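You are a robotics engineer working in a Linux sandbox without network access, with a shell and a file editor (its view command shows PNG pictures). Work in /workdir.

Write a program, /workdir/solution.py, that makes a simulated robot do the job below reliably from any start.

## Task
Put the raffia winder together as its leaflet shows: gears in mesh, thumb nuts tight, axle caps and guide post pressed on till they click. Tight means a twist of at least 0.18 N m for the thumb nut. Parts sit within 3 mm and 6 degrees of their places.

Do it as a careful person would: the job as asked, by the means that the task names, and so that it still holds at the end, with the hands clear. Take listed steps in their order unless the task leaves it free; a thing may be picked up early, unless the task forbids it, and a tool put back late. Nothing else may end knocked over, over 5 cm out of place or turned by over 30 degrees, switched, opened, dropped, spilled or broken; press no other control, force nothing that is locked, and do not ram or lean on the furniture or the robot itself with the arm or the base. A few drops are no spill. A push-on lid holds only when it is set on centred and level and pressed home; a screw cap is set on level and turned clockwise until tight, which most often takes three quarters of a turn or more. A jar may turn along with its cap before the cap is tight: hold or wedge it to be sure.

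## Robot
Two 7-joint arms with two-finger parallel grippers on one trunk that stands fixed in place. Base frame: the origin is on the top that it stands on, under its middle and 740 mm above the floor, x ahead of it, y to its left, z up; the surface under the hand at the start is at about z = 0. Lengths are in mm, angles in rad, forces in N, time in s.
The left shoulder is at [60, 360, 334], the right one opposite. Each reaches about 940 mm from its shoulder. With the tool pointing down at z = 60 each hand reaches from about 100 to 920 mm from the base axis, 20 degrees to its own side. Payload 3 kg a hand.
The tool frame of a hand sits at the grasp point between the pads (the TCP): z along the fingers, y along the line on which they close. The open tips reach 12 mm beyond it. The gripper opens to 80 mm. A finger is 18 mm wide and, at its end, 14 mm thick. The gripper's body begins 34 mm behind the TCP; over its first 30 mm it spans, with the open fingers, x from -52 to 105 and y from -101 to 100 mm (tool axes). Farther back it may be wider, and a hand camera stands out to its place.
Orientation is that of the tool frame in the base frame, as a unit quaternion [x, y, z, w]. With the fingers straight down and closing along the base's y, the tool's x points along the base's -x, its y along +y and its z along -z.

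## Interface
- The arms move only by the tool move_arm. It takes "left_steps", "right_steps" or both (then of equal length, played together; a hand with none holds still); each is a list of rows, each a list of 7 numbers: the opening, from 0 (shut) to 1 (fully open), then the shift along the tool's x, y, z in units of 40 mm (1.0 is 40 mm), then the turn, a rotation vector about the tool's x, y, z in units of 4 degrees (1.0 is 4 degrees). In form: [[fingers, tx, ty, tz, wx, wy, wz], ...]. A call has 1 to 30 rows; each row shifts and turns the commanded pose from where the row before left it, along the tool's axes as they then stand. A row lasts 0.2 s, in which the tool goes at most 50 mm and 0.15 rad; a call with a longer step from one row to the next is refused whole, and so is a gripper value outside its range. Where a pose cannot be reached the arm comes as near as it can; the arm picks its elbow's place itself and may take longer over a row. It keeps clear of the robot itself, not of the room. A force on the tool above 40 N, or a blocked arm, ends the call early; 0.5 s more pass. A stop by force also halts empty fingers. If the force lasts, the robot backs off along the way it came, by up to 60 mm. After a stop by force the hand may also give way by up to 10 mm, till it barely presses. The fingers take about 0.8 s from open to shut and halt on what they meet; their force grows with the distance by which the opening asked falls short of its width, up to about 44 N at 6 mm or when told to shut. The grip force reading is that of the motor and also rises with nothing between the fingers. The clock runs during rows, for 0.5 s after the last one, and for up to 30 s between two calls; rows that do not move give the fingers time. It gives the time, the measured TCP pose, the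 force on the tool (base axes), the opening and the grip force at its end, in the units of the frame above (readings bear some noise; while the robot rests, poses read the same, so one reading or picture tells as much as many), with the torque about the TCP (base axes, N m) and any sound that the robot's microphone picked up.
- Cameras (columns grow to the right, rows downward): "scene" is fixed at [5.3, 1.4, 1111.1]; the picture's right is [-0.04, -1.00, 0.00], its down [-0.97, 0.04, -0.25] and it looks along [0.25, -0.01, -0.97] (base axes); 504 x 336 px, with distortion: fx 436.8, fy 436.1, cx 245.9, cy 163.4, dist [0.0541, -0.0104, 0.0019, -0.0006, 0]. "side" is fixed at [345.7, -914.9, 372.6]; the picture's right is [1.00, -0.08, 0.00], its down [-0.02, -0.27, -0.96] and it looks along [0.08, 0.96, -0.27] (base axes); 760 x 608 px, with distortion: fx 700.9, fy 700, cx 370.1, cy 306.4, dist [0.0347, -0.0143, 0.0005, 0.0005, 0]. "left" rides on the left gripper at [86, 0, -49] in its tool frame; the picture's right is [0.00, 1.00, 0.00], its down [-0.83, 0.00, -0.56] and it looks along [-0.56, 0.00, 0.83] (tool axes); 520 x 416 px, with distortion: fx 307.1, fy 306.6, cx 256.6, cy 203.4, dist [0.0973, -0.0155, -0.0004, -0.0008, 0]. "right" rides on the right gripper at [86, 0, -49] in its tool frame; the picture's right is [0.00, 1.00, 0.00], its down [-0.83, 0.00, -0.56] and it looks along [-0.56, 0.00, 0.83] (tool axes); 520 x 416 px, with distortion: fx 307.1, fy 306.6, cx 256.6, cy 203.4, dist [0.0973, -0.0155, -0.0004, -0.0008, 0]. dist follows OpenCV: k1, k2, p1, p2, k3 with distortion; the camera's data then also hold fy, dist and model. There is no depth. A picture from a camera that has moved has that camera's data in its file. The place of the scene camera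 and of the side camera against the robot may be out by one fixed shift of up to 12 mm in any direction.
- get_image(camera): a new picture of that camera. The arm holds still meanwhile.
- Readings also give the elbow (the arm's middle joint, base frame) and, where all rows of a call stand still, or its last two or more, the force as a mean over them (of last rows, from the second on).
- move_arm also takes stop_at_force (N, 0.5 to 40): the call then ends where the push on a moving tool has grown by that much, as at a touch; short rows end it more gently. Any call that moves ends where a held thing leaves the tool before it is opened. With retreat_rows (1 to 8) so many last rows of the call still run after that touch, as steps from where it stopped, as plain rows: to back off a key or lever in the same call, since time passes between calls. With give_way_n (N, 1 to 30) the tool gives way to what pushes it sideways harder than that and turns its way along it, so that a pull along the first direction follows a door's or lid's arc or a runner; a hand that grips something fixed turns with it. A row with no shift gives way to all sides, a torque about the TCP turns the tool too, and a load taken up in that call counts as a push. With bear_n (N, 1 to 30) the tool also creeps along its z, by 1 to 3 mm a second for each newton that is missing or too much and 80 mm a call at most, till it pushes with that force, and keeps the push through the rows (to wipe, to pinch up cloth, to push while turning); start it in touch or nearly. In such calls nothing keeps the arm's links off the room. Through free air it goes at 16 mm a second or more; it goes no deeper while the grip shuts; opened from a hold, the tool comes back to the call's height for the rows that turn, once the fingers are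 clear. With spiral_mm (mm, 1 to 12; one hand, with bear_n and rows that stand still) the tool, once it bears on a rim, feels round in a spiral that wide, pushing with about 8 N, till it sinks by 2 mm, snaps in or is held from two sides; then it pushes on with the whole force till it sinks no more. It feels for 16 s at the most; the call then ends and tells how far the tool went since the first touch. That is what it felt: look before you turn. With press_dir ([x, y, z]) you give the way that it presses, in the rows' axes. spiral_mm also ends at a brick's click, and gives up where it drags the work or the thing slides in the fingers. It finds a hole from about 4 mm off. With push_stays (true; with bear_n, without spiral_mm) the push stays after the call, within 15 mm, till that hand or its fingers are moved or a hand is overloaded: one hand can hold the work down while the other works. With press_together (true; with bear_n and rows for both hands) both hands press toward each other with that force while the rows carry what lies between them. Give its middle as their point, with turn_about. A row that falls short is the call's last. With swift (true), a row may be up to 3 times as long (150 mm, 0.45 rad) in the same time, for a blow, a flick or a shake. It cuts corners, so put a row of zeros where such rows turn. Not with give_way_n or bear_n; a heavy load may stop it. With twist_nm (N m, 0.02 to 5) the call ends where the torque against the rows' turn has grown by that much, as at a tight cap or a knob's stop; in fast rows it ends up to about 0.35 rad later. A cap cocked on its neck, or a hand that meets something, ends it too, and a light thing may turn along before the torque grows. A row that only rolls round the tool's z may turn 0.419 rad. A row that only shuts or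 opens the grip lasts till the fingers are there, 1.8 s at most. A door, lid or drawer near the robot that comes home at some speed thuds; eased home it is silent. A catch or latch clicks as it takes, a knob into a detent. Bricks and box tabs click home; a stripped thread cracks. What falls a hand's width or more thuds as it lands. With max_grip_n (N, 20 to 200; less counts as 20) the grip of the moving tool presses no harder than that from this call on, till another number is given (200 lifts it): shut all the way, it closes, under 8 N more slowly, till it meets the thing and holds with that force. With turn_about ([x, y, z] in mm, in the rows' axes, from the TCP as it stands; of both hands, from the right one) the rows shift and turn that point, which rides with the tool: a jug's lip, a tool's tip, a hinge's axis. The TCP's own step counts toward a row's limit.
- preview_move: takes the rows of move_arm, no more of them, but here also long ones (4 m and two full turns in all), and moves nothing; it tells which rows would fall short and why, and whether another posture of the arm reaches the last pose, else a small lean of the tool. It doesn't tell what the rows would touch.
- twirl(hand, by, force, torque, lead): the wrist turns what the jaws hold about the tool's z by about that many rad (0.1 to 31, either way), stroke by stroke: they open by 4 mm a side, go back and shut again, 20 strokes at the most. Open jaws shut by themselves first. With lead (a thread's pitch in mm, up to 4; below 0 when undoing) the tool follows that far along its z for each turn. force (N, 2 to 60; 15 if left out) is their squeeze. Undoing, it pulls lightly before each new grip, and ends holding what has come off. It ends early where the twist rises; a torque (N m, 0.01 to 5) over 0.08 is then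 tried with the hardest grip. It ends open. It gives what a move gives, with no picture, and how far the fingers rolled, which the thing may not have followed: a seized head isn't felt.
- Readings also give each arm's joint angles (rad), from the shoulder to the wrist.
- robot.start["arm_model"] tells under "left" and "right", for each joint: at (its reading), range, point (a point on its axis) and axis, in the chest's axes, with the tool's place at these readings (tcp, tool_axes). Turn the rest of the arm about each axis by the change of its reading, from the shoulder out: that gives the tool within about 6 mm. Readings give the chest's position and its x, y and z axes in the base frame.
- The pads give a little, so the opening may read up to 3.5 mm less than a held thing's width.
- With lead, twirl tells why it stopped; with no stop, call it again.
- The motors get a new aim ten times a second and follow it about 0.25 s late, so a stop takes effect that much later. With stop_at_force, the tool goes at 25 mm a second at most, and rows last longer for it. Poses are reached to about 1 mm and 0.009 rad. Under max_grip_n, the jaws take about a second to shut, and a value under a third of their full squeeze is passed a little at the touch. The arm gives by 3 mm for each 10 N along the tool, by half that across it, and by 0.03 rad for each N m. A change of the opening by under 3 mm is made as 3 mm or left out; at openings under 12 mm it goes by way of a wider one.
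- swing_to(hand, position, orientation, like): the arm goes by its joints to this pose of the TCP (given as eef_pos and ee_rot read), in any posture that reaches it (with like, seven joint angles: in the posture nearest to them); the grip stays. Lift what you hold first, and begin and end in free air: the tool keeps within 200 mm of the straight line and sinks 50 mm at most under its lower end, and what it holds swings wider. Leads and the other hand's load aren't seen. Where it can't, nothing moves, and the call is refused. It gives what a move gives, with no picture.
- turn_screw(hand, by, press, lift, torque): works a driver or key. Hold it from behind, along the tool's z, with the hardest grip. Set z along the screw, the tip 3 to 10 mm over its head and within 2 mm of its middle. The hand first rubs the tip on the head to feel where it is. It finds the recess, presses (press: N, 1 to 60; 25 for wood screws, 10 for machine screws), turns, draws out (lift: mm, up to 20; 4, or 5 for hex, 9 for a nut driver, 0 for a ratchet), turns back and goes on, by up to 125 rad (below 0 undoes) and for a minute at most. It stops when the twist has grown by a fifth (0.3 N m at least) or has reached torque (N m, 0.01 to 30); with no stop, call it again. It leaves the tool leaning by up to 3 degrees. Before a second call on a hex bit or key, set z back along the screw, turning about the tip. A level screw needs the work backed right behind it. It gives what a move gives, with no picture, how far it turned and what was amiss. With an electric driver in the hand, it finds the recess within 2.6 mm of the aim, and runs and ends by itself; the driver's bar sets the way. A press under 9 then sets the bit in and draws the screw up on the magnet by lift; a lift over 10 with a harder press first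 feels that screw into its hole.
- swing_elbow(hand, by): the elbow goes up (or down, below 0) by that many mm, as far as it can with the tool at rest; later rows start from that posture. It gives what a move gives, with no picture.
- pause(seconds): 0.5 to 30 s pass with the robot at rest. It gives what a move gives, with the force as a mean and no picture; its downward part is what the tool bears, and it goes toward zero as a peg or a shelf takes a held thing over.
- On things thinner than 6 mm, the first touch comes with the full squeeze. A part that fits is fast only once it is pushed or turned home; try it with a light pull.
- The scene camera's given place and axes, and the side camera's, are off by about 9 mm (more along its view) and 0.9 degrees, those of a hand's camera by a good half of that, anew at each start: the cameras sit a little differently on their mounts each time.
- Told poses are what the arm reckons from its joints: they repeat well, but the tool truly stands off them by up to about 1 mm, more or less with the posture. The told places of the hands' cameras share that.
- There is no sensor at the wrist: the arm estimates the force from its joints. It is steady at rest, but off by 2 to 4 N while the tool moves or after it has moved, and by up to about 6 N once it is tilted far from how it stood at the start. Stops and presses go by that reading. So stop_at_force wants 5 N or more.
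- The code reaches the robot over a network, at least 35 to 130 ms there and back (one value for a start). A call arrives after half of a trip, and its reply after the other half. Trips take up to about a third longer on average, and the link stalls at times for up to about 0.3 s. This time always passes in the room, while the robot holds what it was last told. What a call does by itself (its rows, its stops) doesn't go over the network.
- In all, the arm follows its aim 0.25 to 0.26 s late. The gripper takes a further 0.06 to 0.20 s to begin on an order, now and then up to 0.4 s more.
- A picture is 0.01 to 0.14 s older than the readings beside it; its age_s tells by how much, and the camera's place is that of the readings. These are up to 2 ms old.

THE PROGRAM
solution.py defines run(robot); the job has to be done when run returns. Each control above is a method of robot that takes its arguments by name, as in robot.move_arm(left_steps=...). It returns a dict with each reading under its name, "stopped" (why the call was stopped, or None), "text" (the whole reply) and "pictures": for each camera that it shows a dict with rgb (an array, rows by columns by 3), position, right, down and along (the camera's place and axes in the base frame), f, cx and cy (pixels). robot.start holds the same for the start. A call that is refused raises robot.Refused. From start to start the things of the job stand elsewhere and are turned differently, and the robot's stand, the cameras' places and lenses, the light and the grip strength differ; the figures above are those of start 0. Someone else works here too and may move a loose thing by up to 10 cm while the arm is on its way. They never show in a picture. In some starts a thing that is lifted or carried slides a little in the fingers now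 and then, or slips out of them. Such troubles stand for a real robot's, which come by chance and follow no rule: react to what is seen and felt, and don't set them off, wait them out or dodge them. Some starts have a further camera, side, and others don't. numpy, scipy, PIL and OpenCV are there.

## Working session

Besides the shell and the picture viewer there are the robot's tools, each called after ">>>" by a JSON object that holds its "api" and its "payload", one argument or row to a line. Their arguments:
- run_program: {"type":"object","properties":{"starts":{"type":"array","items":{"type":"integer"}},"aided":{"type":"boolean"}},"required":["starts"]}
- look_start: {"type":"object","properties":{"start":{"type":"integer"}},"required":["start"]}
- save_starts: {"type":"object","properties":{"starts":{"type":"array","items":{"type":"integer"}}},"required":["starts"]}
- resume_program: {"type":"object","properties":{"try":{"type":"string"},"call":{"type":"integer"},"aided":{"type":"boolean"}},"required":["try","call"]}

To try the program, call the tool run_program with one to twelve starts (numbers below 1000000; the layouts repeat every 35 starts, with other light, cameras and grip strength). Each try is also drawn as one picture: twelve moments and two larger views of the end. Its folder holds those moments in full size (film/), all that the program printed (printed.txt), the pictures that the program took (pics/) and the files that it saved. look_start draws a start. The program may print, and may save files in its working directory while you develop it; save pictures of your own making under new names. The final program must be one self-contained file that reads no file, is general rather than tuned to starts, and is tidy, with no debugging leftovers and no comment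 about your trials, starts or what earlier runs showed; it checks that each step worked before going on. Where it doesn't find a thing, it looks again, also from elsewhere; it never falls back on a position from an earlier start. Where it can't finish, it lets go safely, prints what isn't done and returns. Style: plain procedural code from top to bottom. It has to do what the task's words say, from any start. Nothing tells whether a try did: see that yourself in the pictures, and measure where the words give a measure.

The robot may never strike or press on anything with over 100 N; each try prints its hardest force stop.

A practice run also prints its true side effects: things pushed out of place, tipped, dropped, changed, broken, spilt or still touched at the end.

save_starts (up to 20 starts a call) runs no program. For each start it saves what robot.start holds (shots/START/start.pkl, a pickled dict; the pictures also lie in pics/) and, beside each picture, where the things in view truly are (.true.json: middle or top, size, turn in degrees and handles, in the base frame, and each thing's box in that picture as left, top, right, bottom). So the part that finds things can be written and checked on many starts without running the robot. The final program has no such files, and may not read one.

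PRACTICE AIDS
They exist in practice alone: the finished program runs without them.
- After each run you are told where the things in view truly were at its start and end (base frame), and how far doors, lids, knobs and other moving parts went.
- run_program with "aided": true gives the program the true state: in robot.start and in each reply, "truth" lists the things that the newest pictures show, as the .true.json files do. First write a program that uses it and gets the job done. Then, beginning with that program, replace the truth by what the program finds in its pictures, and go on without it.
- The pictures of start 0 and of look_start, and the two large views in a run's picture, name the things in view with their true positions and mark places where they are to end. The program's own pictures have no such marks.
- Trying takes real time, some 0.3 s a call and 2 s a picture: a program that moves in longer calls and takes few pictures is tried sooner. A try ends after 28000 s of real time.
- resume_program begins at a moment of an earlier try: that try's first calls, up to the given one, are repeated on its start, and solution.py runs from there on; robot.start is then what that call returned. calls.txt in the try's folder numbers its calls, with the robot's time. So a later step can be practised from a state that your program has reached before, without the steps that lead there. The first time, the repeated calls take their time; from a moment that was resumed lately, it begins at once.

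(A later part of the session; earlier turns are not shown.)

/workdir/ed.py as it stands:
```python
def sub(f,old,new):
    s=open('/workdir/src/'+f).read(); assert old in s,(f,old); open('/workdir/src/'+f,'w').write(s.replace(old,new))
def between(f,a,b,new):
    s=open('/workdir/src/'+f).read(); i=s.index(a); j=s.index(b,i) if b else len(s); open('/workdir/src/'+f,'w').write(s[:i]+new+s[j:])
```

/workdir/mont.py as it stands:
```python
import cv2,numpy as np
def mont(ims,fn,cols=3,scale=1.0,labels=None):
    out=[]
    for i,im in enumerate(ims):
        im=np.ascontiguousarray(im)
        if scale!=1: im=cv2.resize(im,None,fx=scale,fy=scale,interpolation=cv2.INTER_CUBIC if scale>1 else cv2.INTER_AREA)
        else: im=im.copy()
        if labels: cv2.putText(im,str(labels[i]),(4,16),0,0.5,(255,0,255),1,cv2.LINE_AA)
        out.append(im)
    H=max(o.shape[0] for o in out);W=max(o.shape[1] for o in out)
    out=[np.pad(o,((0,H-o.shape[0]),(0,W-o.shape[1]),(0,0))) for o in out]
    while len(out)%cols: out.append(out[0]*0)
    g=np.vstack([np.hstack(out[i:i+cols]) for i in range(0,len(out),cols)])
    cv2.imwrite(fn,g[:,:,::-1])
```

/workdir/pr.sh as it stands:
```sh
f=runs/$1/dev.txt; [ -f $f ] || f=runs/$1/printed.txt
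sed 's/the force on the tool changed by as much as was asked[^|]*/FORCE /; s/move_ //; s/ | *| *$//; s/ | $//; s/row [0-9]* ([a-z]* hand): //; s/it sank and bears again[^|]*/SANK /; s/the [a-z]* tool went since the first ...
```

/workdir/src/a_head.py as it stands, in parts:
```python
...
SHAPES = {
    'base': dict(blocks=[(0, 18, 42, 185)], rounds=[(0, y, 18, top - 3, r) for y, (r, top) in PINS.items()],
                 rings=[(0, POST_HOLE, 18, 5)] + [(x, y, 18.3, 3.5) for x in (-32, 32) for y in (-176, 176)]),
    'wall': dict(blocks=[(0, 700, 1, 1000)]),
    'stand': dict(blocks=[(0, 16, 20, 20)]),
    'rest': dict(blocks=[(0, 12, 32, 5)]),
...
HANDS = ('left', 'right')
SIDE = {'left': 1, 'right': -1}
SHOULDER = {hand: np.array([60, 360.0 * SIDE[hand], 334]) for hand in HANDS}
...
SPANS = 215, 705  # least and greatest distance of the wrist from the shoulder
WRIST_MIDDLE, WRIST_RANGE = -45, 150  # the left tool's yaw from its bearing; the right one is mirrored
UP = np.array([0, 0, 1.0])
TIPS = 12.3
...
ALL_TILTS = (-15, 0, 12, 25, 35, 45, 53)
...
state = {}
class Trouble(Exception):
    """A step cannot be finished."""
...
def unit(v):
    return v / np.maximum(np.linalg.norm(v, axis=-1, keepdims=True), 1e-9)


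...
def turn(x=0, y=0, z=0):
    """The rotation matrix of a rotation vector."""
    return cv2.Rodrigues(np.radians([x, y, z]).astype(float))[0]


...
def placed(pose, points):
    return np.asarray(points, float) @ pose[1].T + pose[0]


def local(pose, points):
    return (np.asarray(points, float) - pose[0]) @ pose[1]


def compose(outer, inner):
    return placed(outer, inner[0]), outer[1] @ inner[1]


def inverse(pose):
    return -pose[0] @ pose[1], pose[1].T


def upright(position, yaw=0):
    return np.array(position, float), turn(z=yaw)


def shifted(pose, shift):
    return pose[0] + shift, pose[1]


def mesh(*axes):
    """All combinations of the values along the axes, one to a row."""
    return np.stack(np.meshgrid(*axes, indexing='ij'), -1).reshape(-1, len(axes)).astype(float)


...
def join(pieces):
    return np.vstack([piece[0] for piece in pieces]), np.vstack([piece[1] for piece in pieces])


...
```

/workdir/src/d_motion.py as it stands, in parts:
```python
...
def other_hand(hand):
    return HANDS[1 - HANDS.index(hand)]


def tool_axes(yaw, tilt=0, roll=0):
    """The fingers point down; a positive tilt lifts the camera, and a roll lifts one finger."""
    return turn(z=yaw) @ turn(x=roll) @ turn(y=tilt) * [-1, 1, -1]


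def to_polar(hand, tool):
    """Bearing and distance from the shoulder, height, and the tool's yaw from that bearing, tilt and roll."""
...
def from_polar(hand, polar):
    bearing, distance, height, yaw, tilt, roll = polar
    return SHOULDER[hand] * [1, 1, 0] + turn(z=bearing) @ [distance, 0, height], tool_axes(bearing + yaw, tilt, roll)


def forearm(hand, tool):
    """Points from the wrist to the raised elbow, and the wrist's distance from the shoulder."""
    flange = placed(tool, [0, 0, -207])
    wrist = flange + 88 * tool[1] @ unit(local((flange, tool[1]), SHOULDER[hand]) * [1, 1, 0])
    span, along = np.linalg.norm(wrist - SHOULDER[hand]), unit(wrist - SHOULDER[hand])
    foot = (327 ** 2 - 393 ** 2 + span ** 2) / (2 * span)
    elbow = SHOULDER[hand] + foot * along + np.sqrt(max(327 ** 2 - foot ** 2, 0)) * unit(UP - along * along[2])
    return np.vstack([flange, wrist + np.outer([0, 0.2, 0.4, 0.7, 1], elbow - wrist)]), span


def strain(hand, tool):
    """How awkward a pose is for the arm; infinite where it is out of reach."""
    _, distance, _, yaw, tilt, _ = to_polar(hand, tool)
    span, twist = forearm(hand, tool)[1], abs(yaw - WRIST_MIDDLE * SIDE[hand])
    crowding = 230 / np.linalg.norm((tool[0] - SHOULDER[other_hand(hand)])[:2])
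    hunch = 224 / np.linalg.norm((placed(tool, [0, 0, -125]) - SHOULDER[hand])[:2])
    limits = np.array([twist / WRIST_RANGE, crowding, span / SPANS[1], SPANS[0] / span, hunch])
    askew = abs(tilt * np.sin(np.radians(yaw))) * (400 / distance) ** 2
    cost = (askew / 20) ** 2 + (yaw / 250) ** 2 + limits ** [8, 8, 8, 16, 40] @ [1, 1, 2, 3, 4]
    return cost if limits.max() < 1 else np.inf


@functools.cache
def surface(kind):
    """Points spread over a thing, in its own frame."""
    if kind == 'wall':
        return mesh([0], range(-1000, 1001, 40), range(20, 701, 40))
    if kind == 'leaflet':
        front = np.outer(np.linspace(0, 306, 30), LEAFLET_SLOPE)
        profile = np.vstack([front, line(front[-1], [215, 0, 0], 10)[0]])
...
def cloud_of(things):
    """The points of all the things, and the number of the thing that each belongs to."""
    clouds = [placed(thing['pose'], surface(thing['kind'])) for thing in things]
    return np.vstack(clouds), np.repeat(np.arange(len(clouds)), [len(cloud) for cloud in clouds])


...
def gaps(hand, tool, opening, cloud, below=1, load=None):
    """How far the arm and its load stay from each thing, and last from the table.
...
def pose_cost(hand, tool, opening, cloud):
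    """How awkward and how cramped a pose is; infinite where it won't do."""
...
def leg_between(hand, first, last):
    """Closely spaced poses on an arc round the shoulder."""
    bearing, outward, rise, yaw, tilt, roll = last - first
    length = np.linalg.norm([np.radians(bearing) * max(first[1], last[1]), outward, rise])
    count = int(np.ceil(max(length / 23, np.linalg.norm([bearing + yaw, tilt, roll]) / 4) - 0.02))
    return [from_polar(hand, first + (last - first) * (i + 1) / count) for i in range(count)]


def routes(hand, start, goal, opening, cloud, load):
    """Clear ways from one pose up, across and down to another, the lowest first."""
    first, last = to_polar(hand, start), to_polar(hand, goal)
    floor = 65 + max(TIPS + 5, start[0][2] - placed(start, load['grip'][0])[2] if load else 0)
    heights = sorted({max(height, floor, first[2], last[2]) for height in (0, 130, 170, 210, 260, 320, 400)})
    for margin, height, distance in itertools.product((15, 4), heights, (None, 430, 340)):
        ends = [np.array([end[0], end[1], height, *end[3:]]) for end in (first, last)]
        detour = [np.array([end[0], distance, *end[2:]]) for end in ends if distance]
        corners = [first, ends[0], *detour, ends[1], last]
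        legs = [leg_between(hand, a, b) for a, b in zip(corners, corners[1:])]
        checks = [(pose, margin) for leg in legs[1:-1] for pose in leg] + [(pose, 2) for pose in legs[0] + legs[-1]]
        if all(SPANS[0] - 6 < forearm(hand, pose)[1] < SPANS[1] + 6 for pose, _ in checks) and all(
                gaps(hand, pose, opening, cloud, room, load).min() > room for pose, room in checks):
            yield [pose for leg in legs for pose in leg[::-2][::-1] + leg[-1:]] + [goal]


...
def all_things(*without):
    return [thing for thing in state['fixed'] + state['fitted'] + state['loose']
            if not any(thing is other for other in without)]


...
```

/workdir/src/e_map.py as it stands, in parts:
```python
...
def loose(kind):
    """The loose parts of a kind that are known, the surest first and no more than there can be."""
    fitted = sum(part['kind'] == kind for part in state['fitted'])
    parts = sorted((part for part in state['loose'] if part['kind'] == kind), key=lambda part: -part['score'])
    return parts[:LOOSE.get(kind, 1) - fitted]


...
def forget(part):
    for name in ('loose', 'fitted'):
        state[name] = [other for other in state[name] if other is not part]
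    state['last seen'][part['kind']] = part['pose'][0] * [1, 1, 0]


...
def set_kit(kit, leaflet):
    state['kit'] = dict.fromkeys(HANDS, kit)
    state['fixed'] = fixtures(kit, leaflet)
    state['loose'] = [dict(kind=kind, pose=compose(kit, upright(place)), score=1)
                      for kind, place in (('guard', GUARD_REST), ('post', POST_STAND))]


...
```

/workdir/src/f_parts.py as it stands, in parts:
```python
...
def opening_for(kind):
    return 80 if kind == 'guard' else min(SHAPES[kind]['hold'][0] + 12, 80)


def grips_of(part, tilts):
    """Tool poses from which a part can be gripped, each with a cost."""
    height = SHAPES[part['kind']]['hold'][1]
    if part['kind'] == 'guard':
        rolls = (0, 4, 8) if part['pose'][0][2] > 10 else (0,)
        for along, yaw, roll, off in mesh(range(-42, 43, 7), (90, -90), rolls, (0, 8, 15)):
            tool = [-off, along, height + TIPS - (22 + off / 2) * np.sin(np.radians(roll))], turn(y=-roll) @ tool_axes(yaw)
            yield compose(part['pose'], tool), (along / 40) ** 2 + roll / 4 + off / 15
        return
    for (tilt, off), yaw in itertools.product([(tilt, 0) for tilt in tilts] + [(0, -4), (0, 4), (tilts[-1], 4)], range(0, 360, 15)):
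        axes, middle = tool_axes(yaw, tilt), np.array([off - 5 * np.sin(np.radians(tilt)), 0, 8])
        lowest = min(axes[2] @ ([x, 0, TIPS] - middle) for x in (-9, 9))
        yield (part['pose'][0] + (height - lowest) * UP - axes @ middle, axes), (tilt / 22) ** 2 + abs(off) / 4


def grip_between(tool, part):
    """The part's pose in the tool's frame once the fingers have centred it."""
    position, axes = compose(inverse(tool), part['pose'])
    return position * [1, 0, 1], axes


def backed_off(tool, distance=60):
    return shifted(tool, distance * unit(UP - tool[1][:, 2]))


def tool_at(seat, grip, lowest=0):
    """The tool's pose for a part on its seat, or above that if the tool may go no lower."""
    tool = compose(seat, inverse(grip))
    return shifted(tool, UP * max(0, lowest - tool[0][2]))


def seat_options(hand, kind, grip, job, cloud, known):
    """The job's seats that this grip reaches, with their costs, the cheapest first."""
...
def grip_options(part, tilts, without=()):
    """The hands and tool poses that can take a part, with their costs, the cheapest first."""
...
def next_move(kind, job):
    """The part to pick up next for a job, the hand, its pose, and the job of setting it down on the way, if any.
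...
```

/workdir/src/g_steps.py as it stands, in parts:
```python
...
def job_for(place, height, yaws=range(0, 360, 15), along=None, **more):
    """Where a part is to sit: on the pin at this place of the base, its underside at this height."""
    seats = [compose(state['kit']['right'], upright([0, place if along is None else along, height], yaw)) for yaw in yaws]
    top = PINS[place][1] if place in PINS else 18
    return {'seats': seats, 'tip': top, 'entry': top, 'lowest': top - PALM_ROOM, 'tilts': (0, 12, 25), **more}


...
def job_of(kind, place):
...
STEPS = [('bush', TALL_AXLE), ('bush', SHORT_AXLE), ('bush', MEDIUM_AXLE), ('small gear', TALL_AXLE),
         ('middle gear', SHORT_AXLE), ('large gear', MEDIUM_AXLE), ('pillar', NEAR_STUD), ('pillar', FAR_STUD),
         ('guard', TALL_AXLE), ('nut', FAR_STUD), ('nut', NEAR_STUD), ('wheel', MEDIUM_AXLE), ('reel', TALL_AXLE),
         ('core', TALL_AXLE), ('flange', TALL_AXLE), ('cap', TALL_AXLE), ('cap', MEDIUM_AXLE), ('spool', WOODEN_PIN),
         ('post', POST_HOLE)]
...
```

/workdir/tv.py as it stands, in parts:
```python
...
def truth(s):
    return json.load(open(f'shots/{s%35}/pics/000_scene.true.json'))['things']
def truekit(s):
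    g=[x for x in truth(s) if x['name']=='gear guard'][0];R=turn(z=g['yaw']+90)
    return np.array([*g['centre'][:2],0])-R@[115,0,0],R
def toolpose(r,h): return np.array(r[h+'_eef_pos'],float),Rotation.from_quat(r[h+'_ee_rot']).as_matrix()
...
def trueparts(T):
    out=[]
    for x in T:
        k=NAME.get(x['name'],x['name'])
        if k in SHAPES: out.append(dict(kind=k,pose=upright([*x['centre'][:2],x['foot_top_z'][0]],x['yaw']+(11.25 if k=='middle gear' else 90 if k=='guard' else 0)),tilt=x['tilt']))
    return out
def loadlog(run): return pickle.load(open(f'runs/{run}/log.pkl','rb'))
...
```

```bash
cd /workdir; cat kin.py | head -60; sh pr.sh 024_start12 150 | sed -n '/===== 7/,$p' | head -30; sh pr.sh 024_start7 150 | sed -n '/===== 10/,$p' | head -30; python - <<'EOF'
import pickle
s=pickle.load(open('shots/0/start.pkl','rb'))
import pprint
pprint.pprint(s['arm_model'],width=200,compact=True)
EOF
```

```text
from lib0 import *
def skew(a): return np.array([[0,-a[2],a[1]],[a[2],0,-a[0]],[-a[1],a[0],0.]])
def rot(v): return cv2.Rodrigues(np.asarray(v,float))[0]
def rotvec(R): return Rot.from_matrix(R).as_rotvec()
def arm(start,h):
    m=start['arm_model'][h]; c=np.array(start['chest position'])
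    ax=np.array(m['axis']); ax/=np.linalg.norm(ax,axis=1)[:,None]
    return dict(at=np.array(m['at']),lim=np.array(m['range']),pt=np.array(m['point'])+c,ax=ax,tcp=np.array(m['tcp'])+c,R=Rot.from_matrix(np.array(m['tool_axes']).T).as_matrix())
def fk(A,q):
    R=np.eye(3);t=np.zeros(3);P=[];X=[]
    for i in range(7):
        p=R@A['pt'][i]+t;a=R@A['ax'][i];P.append(p);X.append(a)
        Q=rot(a*(q[i]-A['at'][i]));R=Q@R;t=Q@(t-p)+p
    return R@A['tcp']+t,R@A['R'],np.array(P),np.array(X)
def ik(A,p,R,q,it=60,m=0.03):
    q=np.array(q,float)
    for _ in range(it):
        p0,R0,P,X=fk(A,q)
        e=np.r_[(p-p0)/300,rotvec(R@R0.T)]
        J=np.vstack([np.cross(X,p0-P).T/300,X.T,np.eye(7)[2]*0.05])
        e=np.r_[e,-q[2]*0.05]
        d=np.linalg.solve(J.T@J+1e-4*np.eye(7),J.T@e)
        d*=min(1,0.4/np.abs(d).max())
        q=np.clip(q+d,A['lim'][:,0]+m,A['lim'][:,1]-m)
        if np.abs(d).max()<1e-4: break
    p0,R0,P,X=fk(A,q)
    return q,np.linalg.norm(p-p0)+300*np.linalg.norm(rotvec(R@R0.T))
[162] ===== 7 pillar t 290.9
[171] pick pillar [669.3 259. -0.3] l617 y-66 t-15 ro0 score 0.72 True w 17.0 err [-0.7 0. -0.4] tilt 0
[174] grip 0.64 moved [-0.1 -0.1 -0.2] [-0. 0. 0.] err [0.5 0.7 -0.3] tilt 0
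[175] l [280.1 -58.6 31.3] F [0. 0.9 2.3] Mz -0.09 w 17.0 | FORCE
[177] set down [280.4 -58.9 0. ]
[178] PREVIEW left hand would fall short: row 4, 5 (row 4: joint 5, 6 at its end (1 is at the shoulder); short by 1.0 mm and 0.052 rad; another postur
[179] PREVIEW left hand would fall short: row 7, 9 (row 7: joint 5, 6 at its end (1 is at the shoulder); short by 2.0 mm and 0.07 rad; another posture
[180] PREVIEW left hand would fall short: row 12, 13 (row 12: joint 5, 6 at its end (1 is at the shoulder); short by 23.0 mm and 0.0 rad; another post
[181] PREVIEW left hand would fall short: row 5, 6 (row 5: joint 5, 6 at its end (1 is at the shoulder); short by 1.0 mm and 0.105 rad; another postur
[181] pick pillar [280.4 -58.9 0. ] l473 y47 t0 ro0 score 1 False w 26.0 err [0.4 4.1 -31.1] tilt 0
[182] PREVIEW left hand would fall short: row 5 (row 5: joint 5, 6 at its end (1 is at the shoulder); short by 1.0 mm and 0.122 rad; another posture o
[183] PREVIEW left hand would fall short: row 7, 9 (row 7: joint 5, 6 at its end (1 is at the shoulder); short by 1.0 mm and 0.052 rad; another postur
[184] PREVIEW left hand would fall short: row 12, 13 (row 12: joint 5, 6 at its end (1 is at the shoulder); short by 23.0 mm and 0.0 rad; another post
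[185] PREVIEW left hand would fall short: row 5, 6 (row 5: joint 5, 6 at its end (1 is at the shoulder); short by 1.0 mm and 0.122 rad; another postur
[185] pick pillar [280.4 -58.9 0. ] l473 y17 t0 ro0 score 1 False w 26.0 err [0.4 4.1 -31.1] tilt 0
[186] PREVIEW left hand would fall short: row 2, 3, 4, 5, 6, 7, 8, 9, 10, 11, 12, 13, 14, 15, 16 (row 2: joint 5, 6 at its end (1 is at the shoulder);
[187] PREVIEW left hand would fall short: row 2, 3, 4, 5, 6, 7, 8, 9, 10, 11, 12, 13, 14, 15, 16, 17 (row 2: joint 5, 6 at its end (1 is at the should
[188] PREVIEW left hand would fall short: row 2, 3, 4, 5, 6, 7, 8, 9, 10, 11, 12, 13, 14, 15, 16 (row 2: joint 5, 6 at its end (1 is at the shoulder);
[189] PREVIEW left hand would fall short: row 2, 3, 4, 5, 6, 7, 8, 9, 10, 11, 12, 13, 14, 15, 16, 17, 18 (row 2: joint 5, 6 at its end (1 is at the sh
[190] PREVIEW left hand would fall short: row 2, 3, 4, 5, 6, 7, 8, 9, 10, 11, 12, 13, 14, 15, 16, 17 (row 2: joint 5, 6 at its end (1 is at the should
[191] PREVIEW left hand would fall short: row 2, 3, 4, 5, 6, 7, 8, 9, 10, 11, 12, 13, 14, 15, 16, 17, 18 (row 2: joint 5, 6 at its end (1 is at the sh
[192] PREVIEW left hand would fall short: row 2, 3, 4, 5, 6, 7, 8, 9, 10, 11, 12, 13, 14, 15, 16 (row 2: joint 5, 6 at its end (1 is at the shoulder);
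[193] PREVIEW left hand would fall short: row 2, 3, 4, 5, 6, 7, 8, 9, 10, 11, 12, 13, 14, 15, 16, 17 (row 2: joint 5, 6 at its end (1 is at the should
[194] PREVIEW left hand would fall short: row 2, 3, 4, 5, 6, 7, 8, 9, 10, 11, 12, 13, 14 (row 2: joint 5, 6 at its end (1 is at the shoulder); short b
[195] PREVIEW left hand would fall short: row 2, 3, 4, 5, 6, 7, 8, 9, 10, 11, 12, 13, 14, 15 (row 2: joint 5, 6 at its end (1 is at the shoulder); sho
[196] PREVIEW left hand would fall short: row 2, 3, 4, 5, 6, 7, 8, 9, 10, 11, 12, 13, 14, 15 (row 2: joint 5, 6 at its end (1 is at the shoulder); sho
[197] PREVIEW left hand would fall short: row 2, 3, 4, 5, 6, 7, 8, 9, 10, 11, 12, 13, 14, 15, 16 (row 2: joint 5, 6 at its end (1 is at the shoulder);
[198] PREVIEW left hand would fall short: row 2, 3, 4, 5, 6, 7, 8, 9, 10, 11, 12, 13, 14, 15 (row 2: joint 5, 6 at its end (1 is at the shoulder); sho
[199] PREVIEW left hand would fall short: row 2, 3, 4, 5, 6, 7, 8, 9, 10, 11, 12, 13, 14, 15, 16 (row 2: joint 5, 6 at its end (1 is at the shoulder);
[200] PREVIEW left hand would fall short: row 2, 3, 4, 5, 6, 7, 8, 9, 10, 11, 12, 13, 14 (row 2: joint 5, 6 at its end (1 is at the shoulder); short b
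[290] ===== 10 nut t 666.4
[290] pick nut [-63.3 -54.8 -0. ] r331 y53 t45 ro0 score 0.62 False w 34.6 err [-1.3 0.2 -0.2] tilt 0
[290] pick nut [-63.3 -54.8 -0. ] r330 y82 t45 ro0 score 0.62 False w 34.6 err [-1.3 0.2 -0.2] tilt 0
[290] pick nut [-63.3 -54.8 -0. ] r328 y112 t45 ro0 score 0.62 False w 34.6 err [-1.3 0.2 -0.2] tilt 0
[292] pick nut [-63.3 -54.8 -0. ] l435 y-58 t53 ro0 score 0.62 False w 26.0 err [-1.3 0.2 -0.2] tilt 0
[292] pick nut [-63.3 -54.8 -0. ] l433 y-88 t53 ro0 score 0.62 False w 26.0 err [-1.3 0.2 -0.2] tilt 0
Stopped: the nut cannot be gripped. Not fitted: nut, wheel, reel, core, flange, cap, cap, spool, post
[292] end t 700.7 cpu 213
{'left': {'at': [0.23457, 0.22934, 0.08796, 1.69262, -0.01972, 1.22278, 0.32865],
          'axis': [[0.0, 0.0, -1.0], [0.2324, 0.9726, 0.0], [-0.2212, 0.0528, -0.9738], [0.3146, 0.949, -0.02], [-0.8894, 0.3021, 0.3432], [0.3211, 0.947, -0.0015], [0.0028, 0.0007, 1.0]],
          'point': [[60.0, 360.0, 0.0], [60.0, 360.0, 0.0], [129.9, 343.3, 307.8], [206.0, 317.7, 289.1], [574.9, 194.2, 234.7], [574.9, 194.2, 234.7], [658.0, 165.9, 127.5]],
          'range': [[-2.86234, 2.86234], [-1.72788, 1.72788], [-2.86234, 2.86234], [0.10472, 3.03687], [-2.86234, 2.86234], [-0.57596, 3.12414], [-3.64774, 2.07694]],
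          'slides': [False, False, False, False, False, False, False],
          'tcp': [657.7, 165.8, 27.5],
          'tool_axes': [[-1.0, -0.0018, 0.0028], [-0.0018, 1.0, -0.0007], [-0.0028, -0.0007, -1.0]]},
 'right': {'at': [-0.17296, -0.38973, 0.00262, 2.39983, 0.00209, 1.13202, -0.17087],
           'axis': [[0.0, 0.0, 1.0], [0.1721, 0.9851, 0.0], [-0.3742, 0.0654, 0.925], [0.1697, 0.9855, -0.001], [0.8918, -0.154, -0.4254], [0.1706, 0.9853, 0.0008], [-0.0004, 0.0009, -1.0]],
           'point': [[60.0, -360.0, 0.0], [60.0, -360.0, 0.0], [-58.2, -339.3, 292.3], [17.0, -352.3, 323.7], [394.0, -417.3, 235.0], [394.0, -417.3, 235.0], [480.7, -432.2, 128.0]],
           'range': [[-2.86234, 2.86234], [-1.72788, 1.72788], [-2.86234, 2.86234], [0.10472, 3.03687], [-2.86234, 2.86234], [-0.57596, 3.12414], [-3.64774, 2.07694]],
           'slides': [False, False, False, False, False, False, False],
           'tcp': [480.6, -432.1, 28.0],
           'tool_axes': [[-1.0, 0.0005, 0.0004], [0.0005, 1.0, 0.0009], [-0.0004, 0.0009, -1.0]]}}
```

```bash
cd /workdir; cat > t.py <<'EOF'
from tv import *
def bend(hand,tool):
    P=forearm(hand,tool)[0];f=unit(P[1]-P[-1]);out=unit((P[1]-SHOULDER[hand])*[1,1,0])
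    slope=np.degrees(np.arctan2(-f[2],f@out));lean=np.degrees(np.arctan2(-tool[1][2,2],tool[1][:,2]@out))
    return lean-slope-12
R=[]
for s in range(1,13):
    for l in loadlog(f'024_start{s}'):
        h=l['hand'];t=toolpose(l['r'],h);q=np.degrees(l['r'][h+'_joint angles']);p=to_polar(h,t)
        R.append([s,bend(h,t),q[5],q[4],q[2],q[6]*SIDE[h],*p[1:5]])
R=np.array(R);R=R[np.argsort(R[:,1])]
np.set_printoptions(precision=0);print(R[:25]);print(len(R))
print(R[np.argsort(-abs(R[:,3]))][:12])
EOF
python t.py
```

```text
[[   6.   -1.    9.  -69.    9.  -76.  359.   75. -135.   12.]
 [  12.   -1.  -26.  127.   19.  -90.  476.   62.   33.  -15.]
 [   3.    5.    6.  -23.   14.   54.  341.   47.   71.   -0.]
 [   4.    6.   13.  -55.   -8.  -60.  338.   76. -109.   13.]
 [  10.    8.    8.   -5.  -34.   17.  299.   76.   21.   -0.]
 [   7.    8.    8.   -9.    8.  -10.  349.   59.  -17.    0.]
 [   8.    8.    8.    4.  -10.   -9.  320.   73.   -7.   -0.]
 [   7.    8.    8.   -5.   34.   42.  311.   74.   38.   -0.]
 [  10.    9.    9.   -0.   -4.    8.  304.   77.    8.    0.]
 [   2.   10.   10.  -12.    6.    6.  409.   43.   -4.   -0.]
 [  11.   10.   10.    0.   -1.  -19.  337.   75.  -19.   -0.]
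 [  11.   10.   10.   -0.    2.   48.  322.   78.   48.    0.]
 [   1.   10.   10.   -2.   25.  -17.  330.   77.  -16.    0.]
 [  10.   11.   10.    2.  -15.  -15.  329.   78.  -16.    0.]
 [  12.   11.   11.    6.  -16.  -79.  340.   75.  -75.   -0.]
 [   1.   11.   11.   -4.   29.   18.  329.   80.   15.   -0.]
 [   9.   11.   11.    3.   -6.    6.  340.   78.    3.   -0.]
 [   1.   11.   11.   -6.   19.  -13.  345.   76.   -9.   -0.]
 [   1.   11.   11.    0.   35.  -88.  332.   83.  -89.    0.]
 [   1.   11.   11.   -1.   -2.   -9.  323.   84.   -8.   -0.]
 [  10.   12.   12.   -6.   22.  -34.  341.   80.  -38.    0.]
 [   9.   12.   12.   -1.    1.    3.  338.   80.    2.    0.]
 [   3.   12.   12.   -4.   44.  -81.  335.   83.  -78.   -0.]
 [   3.   12.   12.    2.   41.  -36.  327.   86.  -37.   -0.]
 [   4.   12.   12.   -6.   10.  -68.  373.   74.  -73.    0.]]
756
[[  12.   -1.  -26.  127.   19.  -90.  476.   62.   33.  -15.]
 [   6.   -1.    9.  -69.    9.  -76.  359.   75. -135.   12.]
 [   4.    6.   13.  -55.   -8.  -60.  338.   76. -109.   13.]
 [   9.   15.   25.  -51.   26.  -65.  462.   75. -108.   12.]
 [   3.   18.   27.   49.   76.  -10.  327.  114.  -43.   -0.]
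 [   7.   46.   59.   48.   86.   -4.  198.   83.  -68.   45.]
 [   1.   28.   38.  -46.   27.   74.  606.   76.  109.   12.]
 [   3.   58.   67.  -44.   35.  -33.  714.   75.  -57.   12.]
 [   3.   59.   67.  -43.   35.  -34.  714.   78.  -57.   12.]
 [   3.   13.   19.  -42.   44.   48.  438.   83.   79.    0.]
 [   3.   14.   19.  -39.   53.  -38.  382.   77.  -10.    0.]
 [   1.   23.   30.  -39.   17.  -64.  517.   76.  -97.   12.]]
```

```bash
cd /workdir; cat > t.py <<'EOF'
from ed import *
between('d_motion.py','def forearm(hand, tool):','@functools.cache','''def forearm(hand, tool):
    """Points from the wrist to the raised elbow, and the wrist's distance from the shoulder."""
    flange = placed(tool, [0, 0, -207])
    wrist = flange + 88 * tool[1] @ unit(local((flange, tool[1]), SHOULDER[hand]) * [1, 1, 0])
    span, along = np.linalg.norm(wrist - SHOULDER[hand]), unit(wrist - SHOULDER[hand])
    foot = (327 ** 2 - 393 ** 2 + span ** 2) / (2 * span)
    elbow = SHOULDER[hand] + foot * along + np.sqrt(max(327 ** 2 - foot ** 2, 0)) * unit(UP - along * along[2])
    return np.vstack([flange, wrist + np.outer([0, 0.2, 0.4, 0.7, 1], elbow - wrist)]), span


def exertion(hand, tool):
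    """How much a pose takes of the arm's reach outward and inward, and of the forearm's turn; 1 is all."""
    points, span = forearm(hand, tool)
    arm = turn(z=np.degrees(np.arctan2(*(points[1] - SHOULDER[hand])[1::-1])))
    (out, _, up), (ahead, aside, down) = (points[1] - points[-1]) @ arm, tool[1][:, 2] @ arm
    bend = np.arctan2(-down, ahead) - np.arctan2(-up, out) - 0.1
    return np.array([span / SPANS[1], SPANS[0] / span, np.arctan2(abs(aside), np.sin(min(bend, 1.5))) / 1.15])


def strain(hand, tool):
    """How awkward a pose is for the arm; infinite where it is out of reach."""
    yaw = to_polar(hand, tool)[3]
    crowding = 230 / np.linalg.norm((tool[0] - SHOULDER[other_hand(hand)])[:2])
    hunch = 224 / np.linalg.norm((placed(tool, [0, 0, -125]) - SHOULDER[hand])[:2])
    limits = np.array([abs(yaw - WRIST_MIDDLE * SIDE[hand]) / WRIST_RANGE, crowding, hunch, *exertion(hand, tool)])
    return (yaw / 250) ** 2 + limits ** [8, 8, 40, 8, 16, 2] @ [1, 1, 4, 2, 3, 2] if limits.max() < 1 else np.inf


''')
sub('d_motion.py',"all(SPANS[0] - 6 < forearm(hand, pose)[1] < SPANS[1] + 6 for pose, _ in checks)","all((exertion(hand, pose) < [1.01, 1.03, 1.1]).all() for pose, _ in checks)")
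sub('d_motion.py',"(None, 430, 340)","(None, 430, 340, 260)")
between('f_parts.py',"    if part['kind'] == 'guard':\n        rolls","    for (tilt, off), yaw in","""    if part['kind'] == 'guard':
        depths = [(5, 0), (2.5, 0), (2.5, 4), (0, 4)] if part['pose'][0][2] > 10 else [(-1, 0)]
        for (depth, roll), (along, yaw, off) in itertools.product(depths, mesh(range(-42, 43, 7), (90, -90), (0, 8, 15))):
            tool = [-off, along, TIPS - depth - (22 + off / 2) * np.sin(np.radians(roll))], turn(y=-roll) @ tool_axes(yaw)
            yield compose(part['pose'], tool), (along / 40) ** 2 + roll / 4 + off / 15 + (5 - depth) ** 2 / 6
        return
""")
EOF
python t.py; cat > sim.py <<'EOF'
# offline planner check on the true layouts
from tv import *
def setup(s):
    k=truekit(s)
    state.clear()
    state.update({'fitted': [], 'last seen': {}, 'no good': [],'load': dict.fromkeys(HANDS), 'parked': dict.fromkeys(HANDS, False)})
    set_kit(k,compose(k,upright([float(os.environ.get('LX',170)),0,0])))
    P=[dict(p,score=1,eye=UP) for p in trueparts(truth(s)) if p['kind']!='guard']
    state['loose']+=P
def describe(h,t): 
    c=to_polar(h,t);return f'{h[0]}{c[1]:.0f} y{c[3]:.0f}'+(f' t{c[4]:.0f}' if abs(c[4])>1 else '')+(f' ro{c[5]:.0f}' if abs(c[5])>1 else '')
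def simulate(s,verbose=False):
    setup(s);out=[];t0=time.time();cur={}
    for kind,place in STEPS:
        if not loose(kind):
            if 'gear' in kind: state['fitted'].append(dict(kind=kind,pose=job_for(place,28)['seats'][0]))
            continue
        job=job_of(kind,place);note=''
        try:
            for it in range(10):
                part,hand,tool,aside=next_move(kind,job)
                home=from_polar(hand,[0,400,330,0,0,0])
                if not next(routes(hand,home,backed_off(tool),opening_for(part['kind']),cloud_of(all_things()),None),None):
                    state['no good'].append((hand,tool));note+=f' NOWAY[{describe(hand,tool)}]';continue
                grip=grip_between(tool,part);forget(part);k=part['kind']
                j=aside or job
                c,seat=seat_options(hand,k,grip,j,cloud_of(all_things()),{})[0]
                goal=compose(shifted(seat,UP*(30 if aside else job['tip']+14-seat[0][2])),inverse(grip))
                way=next(routes(hand,backed_off(tool),goal,SHAPES[k]['hold'][0],cloud_of(all_things()),dict(kind=k,grip=grip)),None)
                if not aside: break
                note+=f' via[{k} {describe(hand,tool)} > {describe(hand,goal)} d{np.linalg.norm(seat[0]-part["pose"][0]):.0f}{"" if way else " NOROUTE"}]'
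                state['loose'].append(dict(part,pose=seat))
            else: raise Trouble('loop')
        except Trouble as e:
            part=loose(kind)[0]
            out.append(f'{kind} FAIL {e} {local(state["kit"]["left"],part["pose"][0])[:2].round()} {note}');forget(part);state['fitted'].append(dict(kind=kind,pose=job['seats'][0]));continue
        cost=pose_cost(hand,tool,opening_for(kind),cloud_of(all_things()))+c
        line_=f'{kind} {cost:.1f} {describe(hand,tool)} -> {describe(hand,tool_at(seat,grip,job["lowest"]))}'+(f' H {max(p[0][2] for p in way):.0f}' if way else ' NOROUTE')+(f' z{tool[0][2]:.0f}' if kind=='guard' else '')+note
        if verbose or cost>6 or not way or 'NO' in note: out.append(line_)
        elif note: out.append(kind+' via'+''.join('+'+w.split()[0] for w in note.split('via[')[1:] if not w.startswith(kind)))
        state['fitted'].append(dict(kind=kind,pose=seat))
    print(s,f'{time.time()-t0:.0f}s',('\n   ' if verbose else ' | ').join(out),flush=True)
if __name__=='__main__':
    for s in sys.argv[2:]: simulate(int(s),sys.argv[1]=='v')
EOF
export OMP_NUM_THREADS=1 OPENBLAS_NUM_THREADS=1; (timeout 560 python sim.py q 7 12 18 23 28 2 > /tmp/a.txt &) ; LX=164 timeout 560 python sim.py q 6 8 13 14 20 24 30 > /tmp/b.txt; sleep 5; cat /tmp/a.txt /tmp/b.txt
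```

```text
7 161s bush 1.4 l312 y-36 -> l399 y-1 H 170 NOWAY[r445 y-0] NOWAY[r445 y90] | bush via+pillar | middle gear via | large gear FAIL the large gear cannot be gripped [ -53. -383.]  NOWAY[r191 y59 t45] NOWAY[r191 y-74 t45] | guard 2.1 l403 y9 -> l403 y-81 H 170 z13 NOWAY[r435 y-1 ro-4] via[guard l510 y-82 ro4 > l466 y7 ro4 d335] | nut FAIL the nut cannot be gripped [-190. -348.]  NOWAY[r165 y2 t35] NOWAY[l433 y-73 t35] NOWAY[r329 y68 t35] NOWAY[r165 y-28 t45] NOWAY[r165 y46 t45] NOWAY[r329 y83 t53] NOWAY[r331 y53 t53] NOWAY[l435 y-58 t53] NOWAY[l433 y-88 t53] | nut FAIL the nut cannot be gripped [  75. -319.] 
12 44s pillar FAIL the pillar cannot be gripped [285. 244.]  NOWAY[l618 y99 t35] NOWAY[l618 y-81 t-15] | nut via | core via
18 25s nut via | reel via
6 31s pillar via | guard 12.0 r572 y48 ro-4 -> r463 y44 ro-4 H 170 z22 | nut via
8 49s bush via | bush 11.9 l498 y-104 t25 -> l592 y-40 t25 H 130 via[guard l605 y-45 ro4 > l431 y28 ro4 d397] | middle gear via | pillar via | nut via | reel via
13 33s large gear via | pillar via | guard 12.5 r511 y56 ro-4 -> r398 y55 ro-4 H 170 z22 | nut via
14 38s bush via | large gear via | guard 11.4 r572 y48 ro-4 -> r463 y44 ro-4 H 170 z22 | nut via
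20 26s small gear via | guard 12.5 r511 y56 ro-4 -> r398 y55 ro-4 H 170 z22 | reel via
24 34s bush via+core | large gear via | guard 12.8 r643 y41 ro-4 -> r539 y37 ro-4 H 170 z22 | reel via
30 23s guard 12.6 r643 y41 ro-4 -> r539 y37 ro-4 H 170 z22 | nut via
```

```bash
cd /workdir; python - <<'EOF'
s=open('sim.py').read()
s=s.replace("home=from_polar(hand,[0,400,330,0,0,0])","home=next(g for g in (from_polar(hand,[SIDE[hand]*b,d,z,0,0,0]) for b in (55,35,15,-5,-25) for d,z in ((400,330),(340,420))) if gaps(hand,g,80,cloud_of(all_things())).min()>45)")
open('sim.py','w').write(s)
EOF
export OMP_NUM_THREADS=1 OPENBLAS_NUM_THREADS=1; cat /tmp/a.txt | tail -3; (timeout 560 python sim.py q 7 > /tmp/a.txt &) ; timeout 560 python sim.py q 12 1 2 3 > /tmp/b.txt; sleep 5; cat /tmp/a.txt /tmp/b.txt
```

```text
7 161s bush 1.4 l312 y-36 -> l399 y-1 H 170 NOWAY[r445 y-0] NOWAY[r445 y90] | bush via+pillar | middle gear via | large gear FAIL the large gear cannot be gripped [ -53. -383.]  NOWAY[r191 y59 t45] NOWAY[r191 y-74 t45] | guard 2.1 l403 y9 -> l403 y-81 H 170 z13 NOWAY[r435 y-1 ro-4] via[guard l510 y-82 ro4 > l466 y7 ro4 d335] | nut FAIL the nut cannot be gripped [-190. -348.]  NOWAY[r165 y2 t35] NOWAY[l433 y-73 t35] NOWAY[r329 y68 t35] NOWAY[r165 y-28 t45] NOWAY[r165 y46 t45] NOWAY[r329 y83 t53] NOWAY[r331 y53 t53] NOWAY[l435 y-58 t53] NOWAY[l433 y-88 t53] | nut FAIL the nut cannot be gripped [  75. -319.] 
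12 44s pillar FAIL the pillar cannot be gripped [285. 244.]  NOWAY[l618 y99 t35] NOWAY[l618 y-81 t-15] | nut via | core via
18 25s nut via | reel via
7 160s bush via+pillar | middle gear via | large gear 1.1 r409 y-4 t12 -> r399 y29 t12 H 130 NOWAY[r191 y59 t45] via[large gear r191 y-74 t45 > r411 y6 t45 d253] | nut via | nut FAIL the nut cannot be gripped [-190. -348.]  NOWAY[r329 y68 t35] NOWAY[l433 y-73 t35] NOWAY[r329 y83 t53] NOWAY[r331 y53 t53] NOWAY[l435 y-58 t53] NOWAY[l433 y-88 t53]
23 64s bush via | bush 9.0 l467 y3 -> l566 y-9 H 130 via[guard l580 y-41 ro4 > l481 y16 ro4 d379] | middle gear via | nut via | wheel via | spool via
28 37s bush via | bush via+guard
2 64s bush via | bush via | nut via
12 62s pillar FAIL the pillar cannot be gripped [285. 244.]  NOWAY[l618 y99 t35] NOWAY[l618 y-81 t-15] | nut via | core via
1 42s small gear via | middle gear via | guard 7.3 r424 y64 ro-4 -> r303 y65 ro-4 NOROUTE z22 | wheel via
2 49s bush via | bush via | nut via
3 33s bush via+small | middle gear via | pillar via
```

View /workdir/shots/7/pics/000_scene.png

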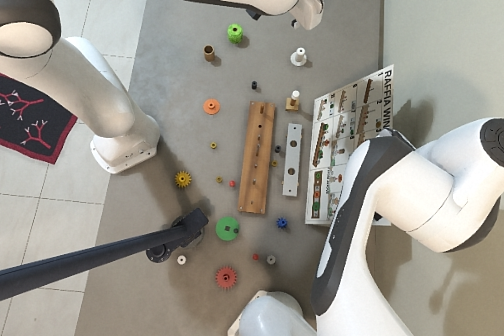

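```bash
cd /workdir; cat > t.py <<'EOF'
from ed import *
between('d_motion.py','def routes(hand','# ----------------------------------------------------------------------------------------- moving','''def routes(hand, start, goal, opening, cloud, load):
    """Clear ways from one pose up, across and down to another, the lowest first.

    The way up and down is plumb or, failing that, leans with the tool.
    """
    floor = 65 + max(TIPS + 5, start[0][2] - placed(start, load['grip'][0])[2] if load else 0)
    heights = sorted({max(height, floor, start[0][2], goal[0][2]) for height in (0, 130, 170, 210, 260, 320, 400)})
    for margin, lean, height, distance in itertools.product((15, 4), (0, 0.7), heights, (None, 430, 340, 260)):
        ways = [(1 - lean) * UP - lean * end[1][:, 2] for end in (start, goal)]
        ends = [to_polar(hand, shifted(end, way * (height - end[0][2]) / way[2])) for end, way in zip((start, goal), ways)]
        detour = [np.array([end[0], distance, *end[2:]]) for end in ends if distance]
        corners = [to_polar(hand, start), ends[0], *detour, ends[1], to_polar(hand, goal)]
        legs = [leg_between(hand, a, b) for a, b in zip(corners, corners[1:])]
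        checks = [(pose, 2) for pose in legs[0] + legs[-1]] + [(pose, margin) for leg in legs[1:-1] for pose in leg]
        if all((exertion(hand, pose) < [1.01, 1.03, 1.1]).all() for pose, _ in checks) and all(
                gaps(hand, pose, opening, cloud, room, load).min() > room for pose, room in checks):
            yield [pose for leg in legs for pose in leg[::-2][::-1] + leg[-1:]] + [goal]


''')
EOF
python t.py; cat > t.py <<'EOF'
from sim import *
def why(s,kind,near):
    setup(s)
    part=min(loose(kind),key=lambda p:np.linalg.norm(local(state['kit']['left'],p['pose'][0])[:2]-near))
    state['loose']=[p for p in state['loose'] if p is part or p['kind'] in('post','guard','wheel')]
    T=all_things();cloud=cloud_of(T);names=[t['kind'] for t in T]+['table']
    for c,h,t in grip_options(part,ALL_TILTS)[:14]:
        home=next(g for g in (from_polar(h,[SIDE[h]*b,d,z,0,0,0]) for b in (55,35,15,-5,-25) for d,z in ((400,330),(340,420))) if gaps(h,g,80,cloud).min()>45)
        way=next(routes(h,home,backed_off(t),opening_for(kind),cloud,None),None)
        g=gaps(h,t,opening_for(kind),cloud);g2=gaps(h,backed_off(t),opening_for(kind),cloud)
        print(round(c,1),describe(h,t),bool(way),exertion(h,t),exertion(h,backed_off(t)),[(names[i],round(g[i]),round(g2[i])) for i in range(len(g)) if min(g[i],g2[i])<20])
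why(7,'nut',[-190,-348]);why(12,'pillar',[285,244])
EOF
export OMP_NUM_THREADS=1 OPENBLAS_NUM_THREADS=1; python t.py
```

```text
4.5 r329 y68 t35 False [0.47 0.66 0.57] [0.46 0.66 0.46] [('mast', 9, 10), ('nut', 6, 99)]
4.6 l433 y-73 t35 False [0.59 0.52 0.57] [0.58 0.52 0.49] [('mast', 9, 10), ('nut', 6, 99)]
5.6 r329 y68 t25 False [0.43 0.71 0.6 ] [0.42 0.72 0.45] [('mast', 3, 0), ('nut', 6, 99)]
6.2 r330 y68 t45 False [0.5  0.61 0.54] [0.5  0.6  0.46] [('mast', 9, 18), ('nut', 6, 99), ('table', 14, 69)]
6.3 l434 y-58 t45 False [0.66 0.46 0.44] [0.67 0.45 0.4 ] [('mast', 7, 18), ('nut', 6, 99), ('table', 14, 69)]
6.4 l433 y-73 t45 False [0.62 0.49 0.57] [0.62 0.49 0.51] [('mast', 9, 18), ('nut', 6, 99), ('table', 14, 69)]
6.5 r330 y53 t45 False [0.54 0.56 0.4 ] [0.55 0.55 0.35] [('mast', 6, 7), ('nut', 6, 99), ('table', 14, 69)]
6.8 r329 y83 t45 False [0.46 0.66 0.72] [0.45 0.68 0.59] [('mast', 7, 24), ('nut', 6, 99), ('table', 14, 69)]
7.5 l433 y-88 t45 False [0.57 0.53 0.75] [0.56 0.54 0.65] [('mast', 6, 7), ('nut', 6, 99), ('table', 14, 69)]
9.5 l435 y-58 t53 False [0.7  0.44 0.44] [0.71 0.43 0.41] [('mast', 11, 30), ('nut', 6, 99), ('table', 4, 58)]
9.7 r330 y68 t53 False [0.54 0.57 0.51] [0.54 0.56 0.45] [('mast', 8, 25), ('nut', 6, 99), ('table', 4, 58)]
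9.9 r329 y83 t53 False [0.49 0.62 0.67] [0.48 0.63 0.57] [('mast', 11, 30), ('nut', 6, 99), ('table', 4, 58)]
9.9 l434 y-73 t53 False [0.65 0.47 0.56] [0.65 0.47 0.51] [('mast', 8, 25), ('nut', 6, 99), ('table', 4, 58)]
9.9 r329 y83 t35 False [0.43 0.71 0.78] [0.42 0.73 0.61] [('mast', 2, 15), ('nut', 6, 99)]
9.3 l618 y99 t35 False [0.76 0.4  0.69] [0.75 0.41 0.63] [('leaflet', 7, 0), ('wall', 3, 3), ('pillar', 6, 99)]
10.7 l618 y99 t45 False [0.77 0.4  0.76] [0.76 0.4  0.69] [('leaflet', 17, 16), ('wall', 3, 3), ('pillar', 6, 99)]
12.5 l618 y99 t53 False [0.78 0.39 0.78] [0.77 0.4  0.71] [('wall', 3, 3), ('pillar', 6, 99), ('table', 16, 70)]
13.4 l617 y99 t53 False [0.78 0.39 0.78] [0.77 0.4  0.71] [('wall', 3, 3), ('pillar', 6, 99), ('table', 16, 70)]
16.9 l618 y-81 t-15 False [0.76 0.4  0.37] [0.74 0.41 0.33] [('leaflet', 2, 8), ('wall', 3, 3), ('pillar', 6, 99)]
```

```bash
cd /workdir; cat >> t.py <<'EOF'
def dbg(s,kind,near,idx):
    setup(s)
    part=min(loose(kind),key=lambda p:np.linalg.norm(local(state['kit']['left'],p['pose'][0])[:2]-near))
    state['loose']=[p for p in state['loose'] if p is part or p['kind'] in('post','guard','wheel')]
    T=all_things();cloud=cloud_of(T);names=[t['kind'] for t in T]+['table']
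    c,hand,t=grip_options(part,ALL_TILTS)[idx];goal=backed_off(t)
    start=next(g for g in (from_polar(hand,[SIDE[hand]*b,d,z,0,0,0]) for b in (55,35,15,-5,-25) for d,z in ((400,330),(340,420))) if gaps(hand,g,80,cloud).min()>45)
    print(describe(hand,t),to_polar(hand,goal))
    for lean,height,distance in itertools.product((0,.7),(330,400),(None,340,260)):
        ways = [(1 - lean) * UP - lean * end[1][:, 2] for end in (start, goal)]
        ends = [to_polar(hand, shifted(end, way * (height - end[0][2]) / way[2])) for end, way in zip((start, goal), ways)]
        detour = [np.array([end[0], distance, *end[2:]]) for end in ends if distance]
        corners = [to_polar(hand, start), ends[0], *detour, ends[1], to_polar(hand, goal)]
        legs = [leg_between(hand, a, b) for a, b in zip(corners, corners[1:])]
        o=[]
        for leg in legs:
            if leg:
                G=np.array([gaps(hand,p,37,cloud,4) for p in leg]).min(0);o.append(f'{np.max([exertion(hand,p) for p in leg],0)} {names[G.argmin()]} {G.min():.0f}')
        print(lean,height,distance,' | '.join(o))
dbg(7,'nut',[-190,-348],0);dbg(7,'nut',[-190,-348],1)
EOF
sed -i 's/^why(7.*//' t.py; python t.py
```

```text
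r329 y68 t35 [115.01 336.55  76.96  64.99  35.     0.  ]
0 330 None [0.52 0.66 0.  ] wall 58 | [0.54 0.66 0.33] mast -63 | [0.51 0.67 0.46] mast 0
0 330 340 [0.52 0.66 0.  ] wall 58 | [0.55 0.66 0.33] mast -63 | [0.53 0.58 0.33] mast 7 | [0.51 0.67 0.46] mast 0
0 330 260 [0.52 0.66 0.  ] wall 58 | [0.44 0.81 0.  ] wall 66 | [0.46 0.8  0.29] mast -32 | [0.53 0.66 0.33] mast 0 | [0.51 0.67 0.46] mast 0
0 400 None [0.53 0.58 0.  ] wall 58 | [0.6  0.57 0.32] mast -65 | [0.57 0.67 0.46] mast 0
0 400 340 [0.53 0.58 0.  ] wall 58 | [0.61 0.57 0.32] mast -64 | [0.58 0.52 0.32] mast 0 | [0.57 0.67 0.46] mast 0
0 400 260 [0.53 0.58 0.  ] wall 58 | [0.51 0.67 0.  ] wall 66 | [0.53 0.66 0.28] mast -28 | [0.58 0.58 0.32] mast 0 | [0.57 0.67 0.46] mast 0
0.7 330 None [0.52 0.66 0.  ] wall 58 | [0.64 0.66 0.28] mast -64 | [0.62 0.66 0.46] mast 7
0.7 330 340 [0.52 0.66 0.  ] wall 58 | [0.57 0.66 0.26] mast -56 | [0.64 0.51 0.28] mast 61 | [0.62 0.66 0.46] mast 7
0.7 330 260 [0.52 0.66 0.  ] wall 58 | [0.44 0.81 0.  ] wall 66 | [0.48 0.8  0.22] mast -37 | [0.64 0.61 0.28] mast 61 | [0.62 0.66 0.46] mast 7
0.7 400 None [0.53 0.58 0.  ] wall 58 | [0.72 0.57 0.26] mast -36 | [0.7  0.66 0.46] mast 7
0.7 400 340 [0.53 0.58 0.  ] wall 58 | [0.63 0.57 0.23] mast -57 | [0.72 0.47 0.26] mast 72 | [0.7  0.66 0.46] mast 7
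0.7 400 260 [0.53 0.58 0.  ] wall 58 | [0.51 0.67 0.  ] wall 66 | [0.55 0.66 0.19] mast -36 | [0.72 0.53 0.26] mast 72 | [0.7  0.66 0.46] mast 7
l433 y-73 t35 [-108.92  438.71   76.96  -71.08   35.      0.  ]
0 330 None [0.65 0.57 0.38] mast -62 | [0.62 0.53 0.49] mast 0
0 330 340 [0.5  0.66 0.  ] base 99 | [0.54 0.66 0.35] mast -63 | [0.63 0.57 0.38] mast 0 | [0.62 0.53 0.49] mast 0
0 330 260 [0.5  0.81 0.  ] pedestal 90 | [0.45 0.8  0.32] mast -27 | [0.63 0.67 0.38] mast 0 | [0.62 0.53 0.49] mast 0
0 400 None [0.59 0.56 0.  ] base 99 | [0.7  0.52 0.37] mast -61 | [0.66 0.53 0.49] mast 0
0 400 340 [0.59 0.56 0.  ] base 99 | [0.57 0.58 0.  ] base 99 | [0.6  0.58 0.35] mast -65 | [0.68 0.52 0.37] mast 0 | [0.66 0.53 0.49] mast 0
0 400 260 [0.59 0.56 0.  ] base 99 | [0.57 0.67 0.  ] pedestal 90 | [0.52 0.66 0.3 ] mast -20 | [0.68 0.59 0.37] mast 0 | [0.66 0.53 0.49] mast 0
0.7 330 None [0.73 0.57 0.33] mast -64 | [0.72 0.52 0.49] mast 7
0.7 330 340 [0.5  0.66 0.  ] base 99 | [0.56 0.66 0.3 ] mast -57 | [0.73 0.53 0.33] mast 5 | [0.72 0.52 0.49] mast 7
0.7 330 260 [0.5  0.81 0.  ] pedestal 90 | [0.47 0.8  0.26] mast -39 | [0.73 0.63 0.33] mast 5 | [0.72 0.52 0.49] mast 7
0.7 400 None [0.59 0.56 0.  ] base 99 | [0.8  0.51 0.32] mast -40 | [0.78 0.52 0.49] mast 7
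0.7 400 340 [0.59 0.56 0.  ] base 99 | [0.57 0.58 0.  ] base 99 | [0.62 0.58 0.28] mast -57 | [0.8  0.48 0.32] mast 15 | [0.78 0.52 0.49] mast 7
0.7 400 260 [0.59 0.56 0.  ] base 99 | [0.57 0.67 0.  ] pedestal 90 | [0.54 0.66 0.23] mast -36 | [0.8  0.55 0.32] mast 16 | [0.78 0.52 0.49] mast 7
```

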